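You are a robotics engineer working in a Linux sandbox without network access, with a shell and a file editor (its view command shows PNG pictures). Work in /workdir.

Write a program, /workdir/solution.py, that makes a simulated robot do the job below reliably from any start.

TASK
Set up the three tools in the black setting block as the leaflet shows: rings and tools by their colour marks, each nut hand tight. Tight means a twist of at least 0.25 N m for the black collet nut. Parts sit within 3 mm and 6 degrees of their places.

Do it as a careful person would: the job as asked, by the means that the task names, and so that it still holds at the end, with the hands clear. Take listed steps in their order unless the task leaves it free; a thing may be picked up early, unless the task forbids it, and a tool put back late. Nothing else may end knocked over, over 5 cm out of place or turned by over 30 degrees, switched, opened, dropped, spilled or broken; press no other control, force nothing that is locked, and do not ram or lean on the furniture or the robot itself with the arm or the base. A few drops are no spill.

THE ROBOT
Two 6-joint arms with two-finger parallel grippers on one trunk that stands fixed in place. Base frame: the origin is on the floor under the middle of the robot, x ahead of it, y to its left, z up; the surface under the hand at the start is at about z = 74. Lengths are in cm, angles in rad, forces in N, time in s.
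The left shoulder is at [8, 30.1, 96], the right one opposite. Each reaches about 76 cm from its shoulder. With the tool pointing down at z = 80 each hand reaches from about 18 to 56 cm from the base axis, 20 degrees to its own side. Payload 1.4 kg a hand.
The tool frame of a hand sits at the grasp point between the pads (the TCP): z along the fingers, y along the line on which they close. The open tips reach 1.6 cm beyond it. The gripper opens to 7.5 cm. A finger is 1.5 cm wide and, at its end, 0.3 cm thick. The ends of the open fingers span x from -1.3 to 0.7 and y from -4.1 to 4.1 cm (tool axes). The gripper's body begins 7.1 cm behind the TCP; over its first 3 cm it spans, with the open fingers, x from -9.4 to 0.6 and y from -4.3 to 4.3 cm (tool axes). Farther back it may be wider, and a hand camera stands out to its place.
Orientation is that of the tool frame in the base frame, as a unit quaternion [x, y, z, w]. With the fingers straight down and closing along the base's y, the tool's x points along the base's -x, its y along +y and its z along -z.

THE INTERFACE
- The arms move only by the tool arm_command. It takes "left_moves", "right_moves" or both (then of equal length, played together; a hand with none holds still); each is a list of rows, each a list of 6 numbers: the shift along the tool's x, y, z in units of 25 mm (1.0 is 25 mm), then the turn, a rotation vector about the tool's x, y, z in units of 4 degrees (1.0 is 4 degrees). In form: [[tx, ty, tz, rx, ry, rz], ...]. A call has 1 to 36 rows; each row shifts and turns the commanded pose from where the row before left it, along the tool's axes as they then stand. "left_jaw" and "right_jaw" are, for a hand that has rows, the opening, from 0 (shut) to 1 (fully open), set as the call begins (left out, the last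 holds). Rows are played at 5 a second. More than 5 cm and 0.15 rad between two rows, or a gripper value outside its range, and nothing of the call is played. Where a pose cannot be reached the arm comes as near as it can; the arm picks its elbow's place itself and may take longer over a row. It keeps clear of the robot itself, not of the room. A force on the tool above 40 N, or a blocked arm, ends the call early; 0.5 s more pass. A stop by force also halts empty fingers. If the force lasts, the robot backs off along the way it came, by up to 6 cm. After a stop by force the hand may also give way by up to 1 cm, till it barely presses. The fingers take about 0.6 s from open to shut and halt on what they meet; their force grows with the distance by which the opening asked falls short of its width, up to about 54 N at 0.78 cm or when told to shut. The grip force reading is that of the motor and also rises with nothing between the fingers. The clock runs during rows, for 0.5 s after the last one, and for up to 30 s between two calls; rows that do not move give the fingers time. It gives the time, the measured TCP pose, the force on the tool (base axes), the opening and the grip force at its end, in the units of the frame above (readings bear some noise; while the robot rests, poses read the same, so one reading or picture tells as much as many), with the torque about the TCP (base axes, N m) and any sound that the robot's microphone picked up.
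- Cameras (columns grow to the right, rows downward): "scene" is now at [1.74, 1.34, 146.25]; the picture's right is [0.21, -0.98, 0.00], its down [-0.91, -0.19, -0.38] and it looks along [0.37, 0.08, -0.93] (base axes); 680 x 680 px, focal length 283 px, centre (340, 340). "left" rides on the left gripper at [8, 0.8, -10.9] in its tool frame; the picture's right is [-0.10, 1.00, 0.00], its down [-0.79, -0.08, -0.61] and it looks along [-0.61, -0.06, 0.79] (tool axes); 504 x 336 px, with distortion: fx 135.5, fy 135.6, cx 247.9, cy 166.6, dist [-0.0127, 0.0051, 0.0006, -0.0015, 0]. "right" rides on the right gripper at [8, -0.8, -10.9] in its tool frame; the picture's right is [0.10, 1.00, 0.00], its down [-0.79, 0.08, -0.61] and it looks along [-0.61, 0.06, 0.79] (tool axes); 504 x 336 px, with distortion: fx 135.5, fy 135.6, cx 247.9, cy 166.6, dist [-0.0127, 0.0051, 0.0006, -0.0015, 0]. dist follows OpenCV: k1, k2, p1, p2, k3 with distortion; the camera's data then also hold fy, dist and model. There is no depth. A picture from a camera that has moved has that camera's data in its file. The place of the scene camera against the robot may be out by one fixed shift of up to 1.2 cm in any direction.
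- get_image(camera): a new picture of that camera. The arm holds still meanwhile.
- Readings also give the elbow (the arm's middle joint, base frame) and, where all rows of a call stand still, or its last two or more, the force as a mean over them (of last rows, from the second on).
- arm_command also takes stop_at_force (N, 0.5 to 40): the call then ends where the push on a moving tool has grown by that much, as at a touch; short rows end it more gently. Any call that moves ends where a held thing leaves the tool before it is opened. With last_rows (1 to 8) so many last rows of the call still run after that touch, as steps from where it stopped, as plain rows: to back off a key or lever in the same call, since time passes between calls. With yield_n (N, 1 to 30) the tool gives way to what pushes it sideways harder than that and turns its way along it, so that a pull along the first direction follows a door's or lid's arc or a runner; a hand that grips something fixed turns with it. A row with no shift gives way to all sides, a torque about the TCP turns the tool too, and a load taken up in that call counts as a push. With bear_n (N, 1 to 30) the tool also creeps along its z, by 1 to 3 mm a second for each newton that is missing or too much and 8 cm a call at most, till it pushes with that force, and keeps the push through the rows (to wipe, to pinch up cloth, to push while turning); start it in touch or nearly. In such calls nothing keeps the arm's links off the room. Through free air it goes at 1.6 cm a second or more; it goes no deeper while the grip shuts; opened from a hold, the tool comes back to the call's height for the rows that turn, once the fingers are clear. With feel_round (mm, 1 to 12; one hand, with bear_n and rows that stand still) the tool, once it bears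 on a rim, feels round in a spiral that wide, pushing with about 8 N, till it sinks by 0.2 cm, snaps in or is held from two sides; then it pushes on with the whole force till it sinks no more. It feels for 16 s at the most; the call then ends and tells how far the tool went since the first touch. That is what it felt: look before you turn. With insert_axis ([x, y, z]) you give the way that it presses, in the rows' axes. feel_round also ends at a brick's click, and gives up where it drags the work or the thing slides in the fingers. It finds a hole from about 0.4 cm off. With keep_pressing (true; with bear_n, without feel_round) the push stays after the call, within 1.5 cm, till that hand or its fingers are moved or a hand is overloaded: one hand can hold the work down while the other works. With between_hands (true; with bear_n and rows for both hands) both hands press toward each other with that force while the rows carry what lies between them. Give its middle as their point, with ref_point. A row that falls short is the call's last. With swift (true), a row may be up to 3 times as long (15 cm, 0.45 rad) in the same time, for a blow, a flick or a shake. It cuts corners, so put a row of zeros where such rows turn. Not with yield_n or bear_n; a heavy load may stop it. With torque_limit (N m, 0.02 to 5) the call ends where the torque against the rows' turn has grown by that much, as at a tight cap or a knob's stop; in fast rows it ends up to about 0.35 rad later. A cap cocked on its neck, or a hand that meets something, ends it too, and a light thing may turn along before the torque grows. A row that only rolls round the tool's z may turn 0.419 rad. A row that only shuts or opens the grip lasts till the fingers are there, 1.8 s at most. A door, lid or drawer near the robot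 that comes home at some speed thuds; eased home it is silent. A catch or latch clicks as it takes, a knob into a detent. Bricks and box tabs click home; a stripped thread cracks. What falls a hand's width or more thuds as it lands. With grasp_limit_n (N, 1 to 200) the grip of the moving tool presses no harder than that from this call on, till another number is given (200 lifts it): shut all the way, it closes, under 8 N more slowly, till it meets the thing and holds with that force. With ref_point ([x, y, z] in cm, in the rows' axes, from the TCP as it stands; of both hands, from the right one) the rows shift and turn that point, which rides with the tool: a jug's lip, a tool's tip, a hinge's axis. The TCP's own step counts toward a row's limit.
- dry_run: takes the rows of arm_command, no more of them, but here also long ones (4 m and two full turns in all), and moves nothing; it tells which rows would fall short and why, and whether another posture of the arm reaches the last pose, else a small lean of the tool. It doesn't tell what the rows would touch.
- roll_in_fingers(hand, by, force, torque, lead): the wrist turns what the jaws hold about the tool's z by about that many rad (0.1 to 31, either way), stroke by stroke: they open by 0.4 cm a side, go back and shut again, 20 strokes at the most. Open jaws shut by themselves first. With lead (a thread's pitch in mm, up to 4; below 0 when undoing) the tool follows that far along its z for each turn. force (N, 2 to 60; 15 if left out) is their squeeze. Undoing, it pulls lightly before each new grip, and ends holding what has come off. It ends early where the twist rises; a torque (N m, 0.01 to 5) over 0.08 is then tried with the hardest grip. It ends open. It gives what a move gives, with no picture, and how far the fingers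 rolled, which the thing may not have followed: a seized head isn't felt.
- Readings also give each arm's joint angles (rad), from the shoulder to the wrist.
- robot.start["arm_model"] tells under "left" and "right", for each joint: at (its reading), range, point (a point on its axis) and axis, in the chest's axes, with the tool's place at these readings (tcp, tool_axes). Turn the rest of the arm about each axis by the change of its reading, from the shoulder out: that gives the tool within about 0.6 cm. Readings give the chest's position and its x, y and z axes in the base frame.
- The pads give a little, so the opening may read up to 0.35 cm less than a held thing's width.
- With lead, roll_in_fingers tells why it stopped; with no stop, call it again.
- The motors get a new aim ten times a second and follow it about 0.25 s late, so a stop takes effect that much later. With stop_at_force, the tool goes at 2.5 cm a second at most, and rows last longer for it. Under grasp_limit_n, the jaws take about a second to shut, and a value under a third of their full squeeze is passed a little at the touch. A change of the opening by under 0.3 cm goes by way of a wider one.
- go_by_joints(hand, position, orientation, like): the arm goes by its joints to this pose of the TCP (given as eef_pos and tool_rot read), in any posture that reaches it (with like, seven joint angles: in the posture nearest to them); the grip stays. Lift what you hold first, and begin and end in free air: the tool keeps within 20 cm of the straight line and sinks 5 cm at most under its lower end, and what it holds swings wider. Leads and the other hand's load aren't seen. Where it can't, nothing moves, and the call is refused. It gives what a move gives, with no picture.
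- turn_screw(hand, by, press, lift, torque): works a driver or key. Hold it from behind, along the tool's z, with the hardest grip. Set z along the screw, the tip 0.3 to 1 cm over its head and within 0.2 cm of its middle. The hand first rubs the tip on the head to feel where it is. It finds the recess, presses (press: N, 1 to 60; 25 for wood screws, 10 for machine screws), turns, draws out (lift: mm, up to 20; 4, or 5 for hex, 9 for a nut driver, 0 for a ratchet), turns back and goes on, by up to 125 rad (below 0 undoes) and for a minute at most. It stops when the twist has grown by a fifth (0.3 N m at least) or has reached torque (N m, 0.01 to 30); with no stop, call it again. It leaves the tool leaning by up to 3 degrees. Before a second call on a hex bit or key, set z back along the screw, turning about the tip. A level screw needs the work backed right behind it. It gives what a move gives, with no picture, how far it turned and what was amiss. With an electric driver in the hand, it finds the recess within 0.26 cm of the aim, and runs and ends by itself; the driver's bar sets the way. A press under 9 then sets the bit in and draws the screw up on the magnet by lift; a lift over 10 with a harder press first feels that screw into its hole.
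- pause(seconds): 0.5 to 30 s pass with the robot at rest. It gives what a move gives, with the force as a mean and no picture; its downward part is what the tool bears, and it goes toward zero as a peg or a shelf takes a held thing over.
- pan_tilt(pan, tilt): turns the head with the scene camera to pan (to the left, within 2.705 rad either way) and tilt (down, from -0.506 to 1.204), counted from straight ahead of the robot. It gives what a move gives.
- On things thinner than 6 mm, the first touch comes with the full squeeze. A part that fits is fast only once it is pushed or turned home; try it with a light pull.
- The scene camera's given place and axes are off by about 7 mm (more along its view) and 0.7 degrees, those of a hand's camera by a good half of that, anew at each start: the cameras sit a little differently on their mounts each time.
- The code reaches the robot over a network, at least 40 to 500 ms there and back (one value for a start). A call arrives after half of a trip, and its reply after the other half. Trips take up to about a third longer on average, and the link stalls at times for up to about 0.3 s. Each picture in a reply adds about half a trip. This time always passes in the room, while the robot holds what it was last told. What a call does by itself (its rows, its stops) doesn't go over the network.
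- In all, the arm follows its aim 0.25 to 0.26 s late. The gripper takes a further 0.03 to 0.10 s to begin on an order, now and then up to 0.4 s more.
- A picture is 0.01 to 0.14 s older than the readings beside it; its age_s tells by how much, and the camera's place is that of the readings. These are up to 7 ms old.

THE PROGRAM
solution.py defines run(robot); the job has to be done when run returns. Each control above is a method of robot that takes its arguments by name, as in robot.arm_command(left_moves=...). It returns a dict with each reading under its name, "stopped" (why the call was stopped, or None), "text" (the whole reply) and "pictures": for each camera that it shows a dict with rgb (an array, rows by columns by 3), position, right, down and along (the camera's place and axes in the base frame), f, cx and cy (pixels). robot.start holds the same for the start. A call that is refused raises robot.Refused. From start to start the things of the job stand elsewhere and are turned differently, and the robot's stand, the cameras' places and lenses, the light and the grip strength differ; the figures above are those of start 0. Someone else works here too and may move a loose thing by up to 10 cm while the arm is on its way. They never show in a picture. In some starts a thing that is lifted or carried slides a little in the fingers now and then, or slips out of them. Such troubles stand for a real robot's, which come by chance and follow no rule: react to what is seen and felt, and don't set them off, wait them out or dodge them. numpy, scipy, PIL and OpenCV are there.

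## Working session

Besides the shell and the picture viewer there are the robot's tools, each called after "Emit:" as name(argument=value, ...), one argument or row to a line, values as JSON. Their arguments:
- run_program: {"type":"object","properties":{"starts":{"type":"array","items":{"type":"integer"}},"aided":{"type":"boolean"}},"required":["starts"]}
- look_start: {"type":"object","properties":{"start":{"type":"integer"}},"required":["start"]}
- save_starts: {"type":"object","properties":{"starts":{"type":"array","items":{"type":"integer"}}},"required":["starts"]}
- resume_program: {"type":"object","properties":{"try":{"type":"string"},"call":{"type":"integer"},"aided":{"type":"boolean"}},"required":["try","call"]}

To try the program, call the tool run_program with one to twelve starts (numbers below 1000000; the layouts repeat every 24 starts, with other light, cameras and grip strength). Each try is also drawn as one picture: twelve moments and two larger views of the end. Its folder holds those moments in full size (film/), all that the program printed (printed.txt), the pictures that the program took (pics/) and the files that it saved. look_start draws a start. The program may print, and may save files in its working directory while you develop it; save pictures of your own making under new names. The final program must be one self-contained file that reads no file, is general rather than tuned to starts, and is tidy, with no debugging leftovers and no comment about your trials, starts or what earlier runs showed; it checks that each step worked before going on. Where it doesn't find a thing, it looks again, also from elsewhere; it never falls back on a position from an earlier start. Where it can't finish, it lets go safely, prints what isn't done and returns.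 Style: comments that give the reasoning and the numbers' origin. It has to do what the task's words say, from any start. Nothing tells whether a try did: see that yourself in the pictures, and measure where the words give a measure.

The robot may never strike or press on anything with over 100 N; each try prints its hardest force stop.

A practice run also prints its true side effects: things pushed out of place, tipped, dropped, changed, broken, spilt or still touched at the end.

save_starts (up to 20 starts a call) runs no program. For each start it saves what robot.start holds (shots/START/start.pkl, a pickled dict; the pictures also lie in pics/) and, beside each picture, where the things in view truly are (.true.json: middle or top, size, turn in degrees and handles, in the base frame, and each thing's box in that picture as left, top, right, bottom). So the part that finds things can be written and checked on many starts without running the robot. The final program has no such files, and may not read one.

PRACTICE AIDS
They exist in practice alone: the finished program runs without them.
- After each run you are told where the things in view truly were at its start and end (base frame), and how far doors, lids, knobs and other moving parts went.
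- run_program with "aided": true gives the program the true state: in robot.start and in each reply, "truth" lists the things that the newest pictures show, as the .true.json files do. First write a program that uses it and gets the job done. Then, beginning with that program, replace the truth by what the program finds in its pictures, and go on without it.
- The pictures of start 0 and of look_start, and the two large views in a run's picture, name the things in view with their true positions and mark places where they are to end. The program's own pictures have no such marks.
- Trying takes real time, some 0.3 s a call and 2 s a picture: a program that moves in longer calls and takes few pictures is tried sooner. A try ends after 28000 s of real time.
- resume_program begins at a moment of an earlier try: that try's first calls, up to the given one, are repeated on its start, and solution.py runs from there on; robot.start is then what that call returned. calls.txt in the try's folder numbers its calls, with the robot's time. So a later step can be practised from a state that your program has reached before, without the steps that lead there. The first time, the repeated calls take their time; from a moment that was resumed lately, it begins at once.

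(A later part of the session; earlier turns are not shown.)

```bash
cd /workdir; cat src/exp6.py; tail -n 12 runs/012_start24/out.txt 2>/dev/null || tail -n 12 runs/012_start24/printed.txt; sed -n 1,60p runs/015_start32/out.txt | cut -c1-170
```

```text
def run(robot):
    robot=Rec(robot); rig=Rig(robot); A=list(rig.arms.values()); rng=np.random.default_rng(0)
    swing(rig,{a:at([56,22*SIDE[a.hand],92],-5*SIDE[a.hand],30) for a in A})
    q0={a:a.q.copy() for a in A}; d=np.array([1,1,1,-1,1,1.]); P=PLAY*[1,1,1,.7,.8,.8]
    def raw(seq):
        k={}
        for a in A:
            rows=[]
            for dq in seq:
                T=forward(a.hand,q0[a]+dq); s=inv(a.aim)@T; a.aim=T; rows.append([*(s[:3,3]/2.5).tolist(),*(np.degrees(rotvec(s[:3,:3]))/4).tolist()])
            k[a.hand+'_moves']=rows
        r=robot.arm_command(**k)
        for a in A: a.read(r)
        return [q0[a]+seq[-1]-a.q for a in A]
    sg=np.array([1,1,-1,1,-1,1.])
    S={'appr':lambda t:[t-d*(P+.012)]*2+[t+d*(P-.012*u) for u in(.9,.55,.25,.07,0)],
       'appr+wait':lambda t:[t-d*(P+.012)]*2+[t+d*(P-.012*u) for u in(.9,.55,.25,.07,0,0,0,0)],
       'dith1':lambda t:[t+sg*P*u*(-1)**i for i,u in enumerate(np.linspace(2.6,.8,10))]+[t],
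       'dith2':lambda t:[t+sg*P*u*(-1)**(i//2) for i,u in enumerate(np.repeat(np.linspace(1.7,.7,6),2))]+[t],
       'jump':None,'jump+wait':None}
    for name,f in S.items():
        E=[]; last=np.zeros(6)
        for k in range(12):
            t=rng.normal(size=6)*.005
            if f: E.append(raw(f(t)))
            else:
                w=np.sign(t-last); last=t; E.append(np.array(raw([t+w*P]*(2 if name=='jump' else 5)))-w*P)
        E=np.array(E)
        for i,a in enumerate(A):
            Pt,Ax,T=chain(a.hand,q0[a]); J=np.cross(Ax,T[:3,3]-Pt)
            print('%-10s'%name,a.hand[0],'mean',np.degrees(E[:,i].mean(0)),'sd',np.degrees(E[:,i].std(0)),'xyz',(E[:,i]@J).std(0))
appr       l mean [ 0.24  0.87 -0.2   0.21  0.46  0.43] sd [0.08 0.17 0.25 0.23 0.1  0.1 ] xyz [0.05 0.06 0.15]
appr       r mean [ 0.32  0.93  0.08 -0.04  0.54  0.36] sd [0.09 0.13 0.22 0.22 0.17 0.1 ] xyz [0.04 0.05 0.1 ]
appr+wait  l mean [ 0.17  0.98 -0.78  0.7   0.37  0.5 ] sd [0.08 0.2  0.3  0.23 0.15 0.09] xyz [0.06 0.04 0.19]
appr+wait  r mean [ 0.27  1.14 -0.6   0.52  0.41  0.44] sd [0.09 0.2  0.21 0.16 0.19 0.15] xyz [0.03 0.04 0.13]
dith1      l mean [-0.21  0.11 -1.06  0.83 -0.18 -0.02] sd [0.08 0.12 0.19 0.17 0.08 0.07] xyz [0.03 0.06 0.09]
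dith1      r mean [-0.09  0.46 -1.31  0.84 -0.16  0.05] sd [0.07 0.08 0.15 0.14 0.07 0.1 ] xyz [0.07 0.06 0.08]
dith2      l mean [-0.28  0.23 -1.4   0.95 -0.23 -0.04] sd [0.08 0.1  0.18 0.11 0.1  0.09] xyz [0.07 0.06 0.13]
dith2      r mean [-0.13  0.53 -1.53  0.95 -0.19  0.03] sd [0.08 0.14 0.22 0.18 0.12 0.11] xyz [0.07 0.05 0.13]
jump       l mean [-0.23  0.33 -1.28  0.83 -0.22  0.06] sd [0.12 0.15 0.29 0.25 0.15 0.12] xyz [0.16 0.13 0.23]
jump       r mean [-0.02  0.76 -1.71  1.01 -0.17  0.04] sd [0.13 0.13 0.44 0.27 0.15 0.12] xyz [0.16 0.14 0.27]
jump+wait  l mean [-0.24  0.24 -1.29  0.93 -0.14  0.01] sd [0.12 0.23 0.36 0.31 0.16 0.06] xyz [0.19 0.1  0.3 ]
jump+wait  r mean [-0.09  0.66 -1.65  0.94 -0.09 -0.02] sd [0.13 0.24 0.45 0.25 0.17 0.09] xyz [0.21 0.11 0.35]
at  chuck err[ 0.11 -0.04  0.03] [-0.1  0.1 -0.2]deg F[-0.8  0.6  1.9] Mz0.01 op6.01 | [34.8, -13.0, 78.9] y-15.0 t0
grip     err[ 0.06 -0.03 -0.01] [-0.2  0.1 -0.1]deg F[-0.4  0.3  2.6] Mz0.00 op3.94 | [34.8, -13.0, 78.9] y-15.0 t0
lift     err[-0.05 -0.08 -0.17] [ 0.   0.2 -0.1]deg F[ 0.4 -0.5 -9.6] Mz-0.01 op3.94 | [34.7, -13.1, 82.6] y-15.0 t0
over     err[-0.04 -0.09 -0.08] [-0.1  0.1  0.2]deg F[-3.5 -1.5 -7.1] Mz0.00 op3.94 | [49.4, -21.2, 83.4] y-89.0 t0
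in 1.0   err[ 0.01 -0.06  0.16] [-0.2  0.3 -0. ]deg F[ 1.  -0.3 -5.3] Mz0.08 op3.94 | [49.5, -21.2, 81.2] y-89.0 t0
in 0.0   err[-0.05 -0.07  0.12] [-0.2  0.5 -0. ]deg F[ 0.2 -0.5 -5.4] Mz0.04 op3.94 | [49.4, -21.2, 80.1] y-89.0 t1
press    err[-0.14 -0.01 -0.19] [-0.2  0.6  0. ]deg F[-2.2 -0.3 -0.3] Mz0.02 op3.94 | [49.4, -21.1, 79.9] y-89.0 t0
eased    err[-0.03  0.02 -0.07] [-0.2  0.2 -0.1]deg F[-3.  -1.1 -1.3] Mz0.02 op3.94 | [49.4, -21.1, 79.9] y-89.0 t0
open     err[ 0.05 -0.02 -0.02] [-0.1  0.1 -0.1]deg F[-2.7 -1.3 -0.5] Mz0.03 op6.04 | [49.4, -21.1, 79.9] y-90.0 t0
away     err[ 0.11 -0.13  0.15] [-0.6  0.  -0.3]deg F[-2.2 -0.7 -1.5] Mz0.06 op6.04 | [49.4, -21.1, 79.9] y-90.0 t0
at collet err[0.03 0.   0.09] [0.2 0.2 0.1]deg F[-0.3 -1.2  2.2] Mz-0.05 op5.03 | [40.4, -39.7, 75.7] y19.0 t0
grip     err[ 0.09  0.17 -0.09] [0.1 0.  0.5]deg F[-0.2 -0.7  2. ] Mz-0.03 op2.38 | [40.5, -39.5, 75.7] y20.0 t0
lift     err[ 0.14  0.17 -0.02] [ 0.1 -0.2  0.3]deg F[ 0.8 -0.2 -2. ] Mz-0.02 op2.38 | [40.6, -39.6, 79.7] y20.0 t0
over     err[-0.01 -0.02 -0.11] [-0.1 -0.2 -0.2]deg F[ 1.6 -0.2 -0.7] Mz-0.05 op2.38 | [49.6, -21.2, 87.1] y44.0 t5
in -1.0  err[ 0.01 -0.01  0.6 ] [-0.  -0.3  0.1]deg F[-0.1  0.7  5.3] Mz-0.04 op2.38 | [49.7, -21.1, 86.4] y44.0 t6
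in -1.8  err[-0.07 -0.03  1.27] [-0.1 -0.2  0.1]deg F[ 0.  -0.6  8.9] Mz-0.02 op2.42 | [49.6, -21.1, 86.4] y45.0 t8
in -2.2  err[-0.23 -0.09  1.48] [-0.1  0.1 -0. ]deg F[-2.4  0.5  7.6] Mz-0.04 op2.38 | [49.5, -21.2, 86.3] y46.0 t14
eased    err[0.04 0.02 0.39] [-0.  -0.   0.1]deg F[-2.1  0.3 -1.6] Mz-0.05 op2.38 | [49.5, -21.2, 86.5] y46.0 t14
open     err[0.15 0.04 0.41] [ 0.  -0.3  0.1]deg F[ 1.1  1.8 -1.1] Mz0.01 op4.49 | [48.9, -21.0, 85.6] y54.0 t42
away     err[0.13 0.08 0.05] [ 0.  -0.3  0.2]deg F[-1.7 -0.5 -1.9] Mz0.04 op4.49 | [48.9, -21.0, 85.6] y54.0 t42
CHECKPOINT collet call 60
at et nut err[0.03 0.02 0.02] [0.1 0.1 0.2]deg F[0.3 1.1 1.5] Mz-0.05 op6.47 | [34.0, -21.8, 75.2] y28.0 t0
grip     err[-0.13 -0.02 -0.14] [0.1 0.  0.4]deg F[-2.5 -0.6  1.9] Mz-0.02 op4.10 | [34.0, -21.8, 75.2] y28.0 t0
lift     err[ 0.18 -0.06  0.2 ] [ 0.1 -0.6 -0.1]deg F[ 0.  -0.4 -3.1] Mz0.01 op4.10 | [34.2, -21.9, 79.3] y32.0 t2
over     err[-0.47  0.1   0.13] [ 0.4  0.9 -0.1]deg F[-6.3  0.4  3.6] Mz-0.03 op4.10 | [48.9, -21.1, 87.8] y81.0 t1
in 0.6   err[-0.64  0.18  0.08] [0.8 1.3 0.1]deg F[-3.2  0.   7.7] Mz0.03 op4.10 | [48.6, -21.0, 86.7] y82.0 t1
in 0.0   err[-0.61  0.23  0.67] [1.  1.2 0.2]deg F[-1.9  0.5 11. ] Mz-0.02 op4.10 | [48.6, -21.0, 86.7] y82.0 t1
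in -0.4  err[-0.63  0.2   0.98] [1.  1.2 0.1]deg F[-2.1 -1.  14.5] Mz0.03 op4.10 | [48.6, -21.0, 86.7] y82.0 t1
turn0    err[-0.27  0.55 -0.02] [0.7 0.5 1.6]deg F[-6.6 -0.6  6. ] Mz0.10 op4.10 | [49.2, -20.4, 86.7] y-16.0 t1
CHECKPOINT n0 call 84
turn1    err[ 0.19 -0.22 -0.63] [-0.6 -0.1  0.7]deg F[-2.  -1.3  0.5] Mz0.11 op4.10 | [49.4, -21.2, 85.7] y-108.0 t0
CHECKPOINT n1 call 89
turn2    err[ 0.02 -0.09 -0.1 ] [-0.4 -0.2  0.7]deg F[-3.9 -1.3  1.3] Mz0.09 op4.10 | [49.4, -21.2, 85.7] y152.0 t0
CHECKPOINT n2 call 94
turn3    err[-0.11 -0.02 -0.19] [-0.4  0.2  0.6]deg F[-3.5 -1.   0.1] Mz0.10 op4.10 | [49.4, -21.2, 85.6] y52.0 t0
CHECKPOINT n3 call 99
turn4    err[-0.19 -0.04 -0.14] [0.1 0.5 0.8]deg F[-3.8 -1.3  0.4] Mz0.09 op4.10 | [49.4, -21.2, 85.6] y-47.0 t0
CHECKPOINT n4 call 104
turn5    err[-0.13 -0.05 -0.11] [-0.3  0.3  1. ]deg F[-3.8 -1.   0.3] Mz0.05 op4.10 | [49.4, -21.2, 85.5] y-146.0 t0
CHECKPOINT n5 call 109
turn6    err[-0.09 -0.03 -0.17] [-0.2  0.2  0.5]deg F[-4.7 -2.3 -0.3] Mz0.11 op4.10 | [49.4, -21.2, 85.5] y115.0 t0
CHECKPOINT n6 call 114
turn7    err[-0.04  0.   -0.2 ] [0.  0.7 0.7]deg F[-3.3 -0.2  0.6] Mz0.08 op4.10 | [49.4, -21.1, 85.5] y16.0 t0
CHECKPOINT n7 call 119
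turn8    err[-0.12  0.01 -0.1 ] [-0.1  0.5  0.7]deg F[-4.6 -2.3 -0.8] Mz0.09 op4.10 | [49.4, -21.1, 85.4] y-83.0 t0
CHECKPOINT n8 call 124
turn9    err[-0.05 -0.03 -0.06] [-0.3  0.2  1. ]deg F[-0.7  0.   2.4] Mz0.11 op4.10 | [49.4, -21.1, 85.4] y177.0 t0
CHECKPOINT n9 call 129
turn10   err[-0.15  0.13 -0.14] [-0.2  0.2  0.7]deg F[-0.1 -0.5  0.4] Mz0.11 op4.10 | [49.4, -21.2, 85.3] y77.0 t0
CHECKPOINT n10 call 134
turn11   err[-0.13  0.   -0.14] [-0.2  0.7  0.7]deg F[-5.1 -2.6 -0.3] Mz0.03 op4.10 | [49.4, -21.1, 85.3] y-21.0 t0
CHECKPOINT n11 call 139
turn12   err[-0.12 -0.02 -0.13] [-0.2  0.5  0.4]deg F[-4.3 -2.7 -0.2] Mz0.08 op4.10 | [49.4, -21.1, 85.3] y-121.0 t0
CHECKPOINT n12 call 144
turn13   err[-0.14  0.08 -0.06] [0.1 0.6 0.8]deg F[-5.2 -1.9  1.1] Mz0.11 op4.10 | [49.4, -21.1, 85.2] y140.0 t0
CHECKPOINT n13 call 149
turn14   err[-0.04 -0.08 -0.14] [-0.1  0.1  0.3]deg F[0.  0.8 1.3] Mz0.05 op4.10 | [49.4, -21.2, 85.2] y41.0 t0
CHECKPOINT n14 call 154
turn15   err[-0.04 -0.04 -0.11] [-0.2  0.5  1.8]deg F[-0.3 -2.   0.7] Mz0.43 op4.13 | [49.4, -21.1, 85.1] y-25.0 t0
CHECKPOINT n15 call 159
```

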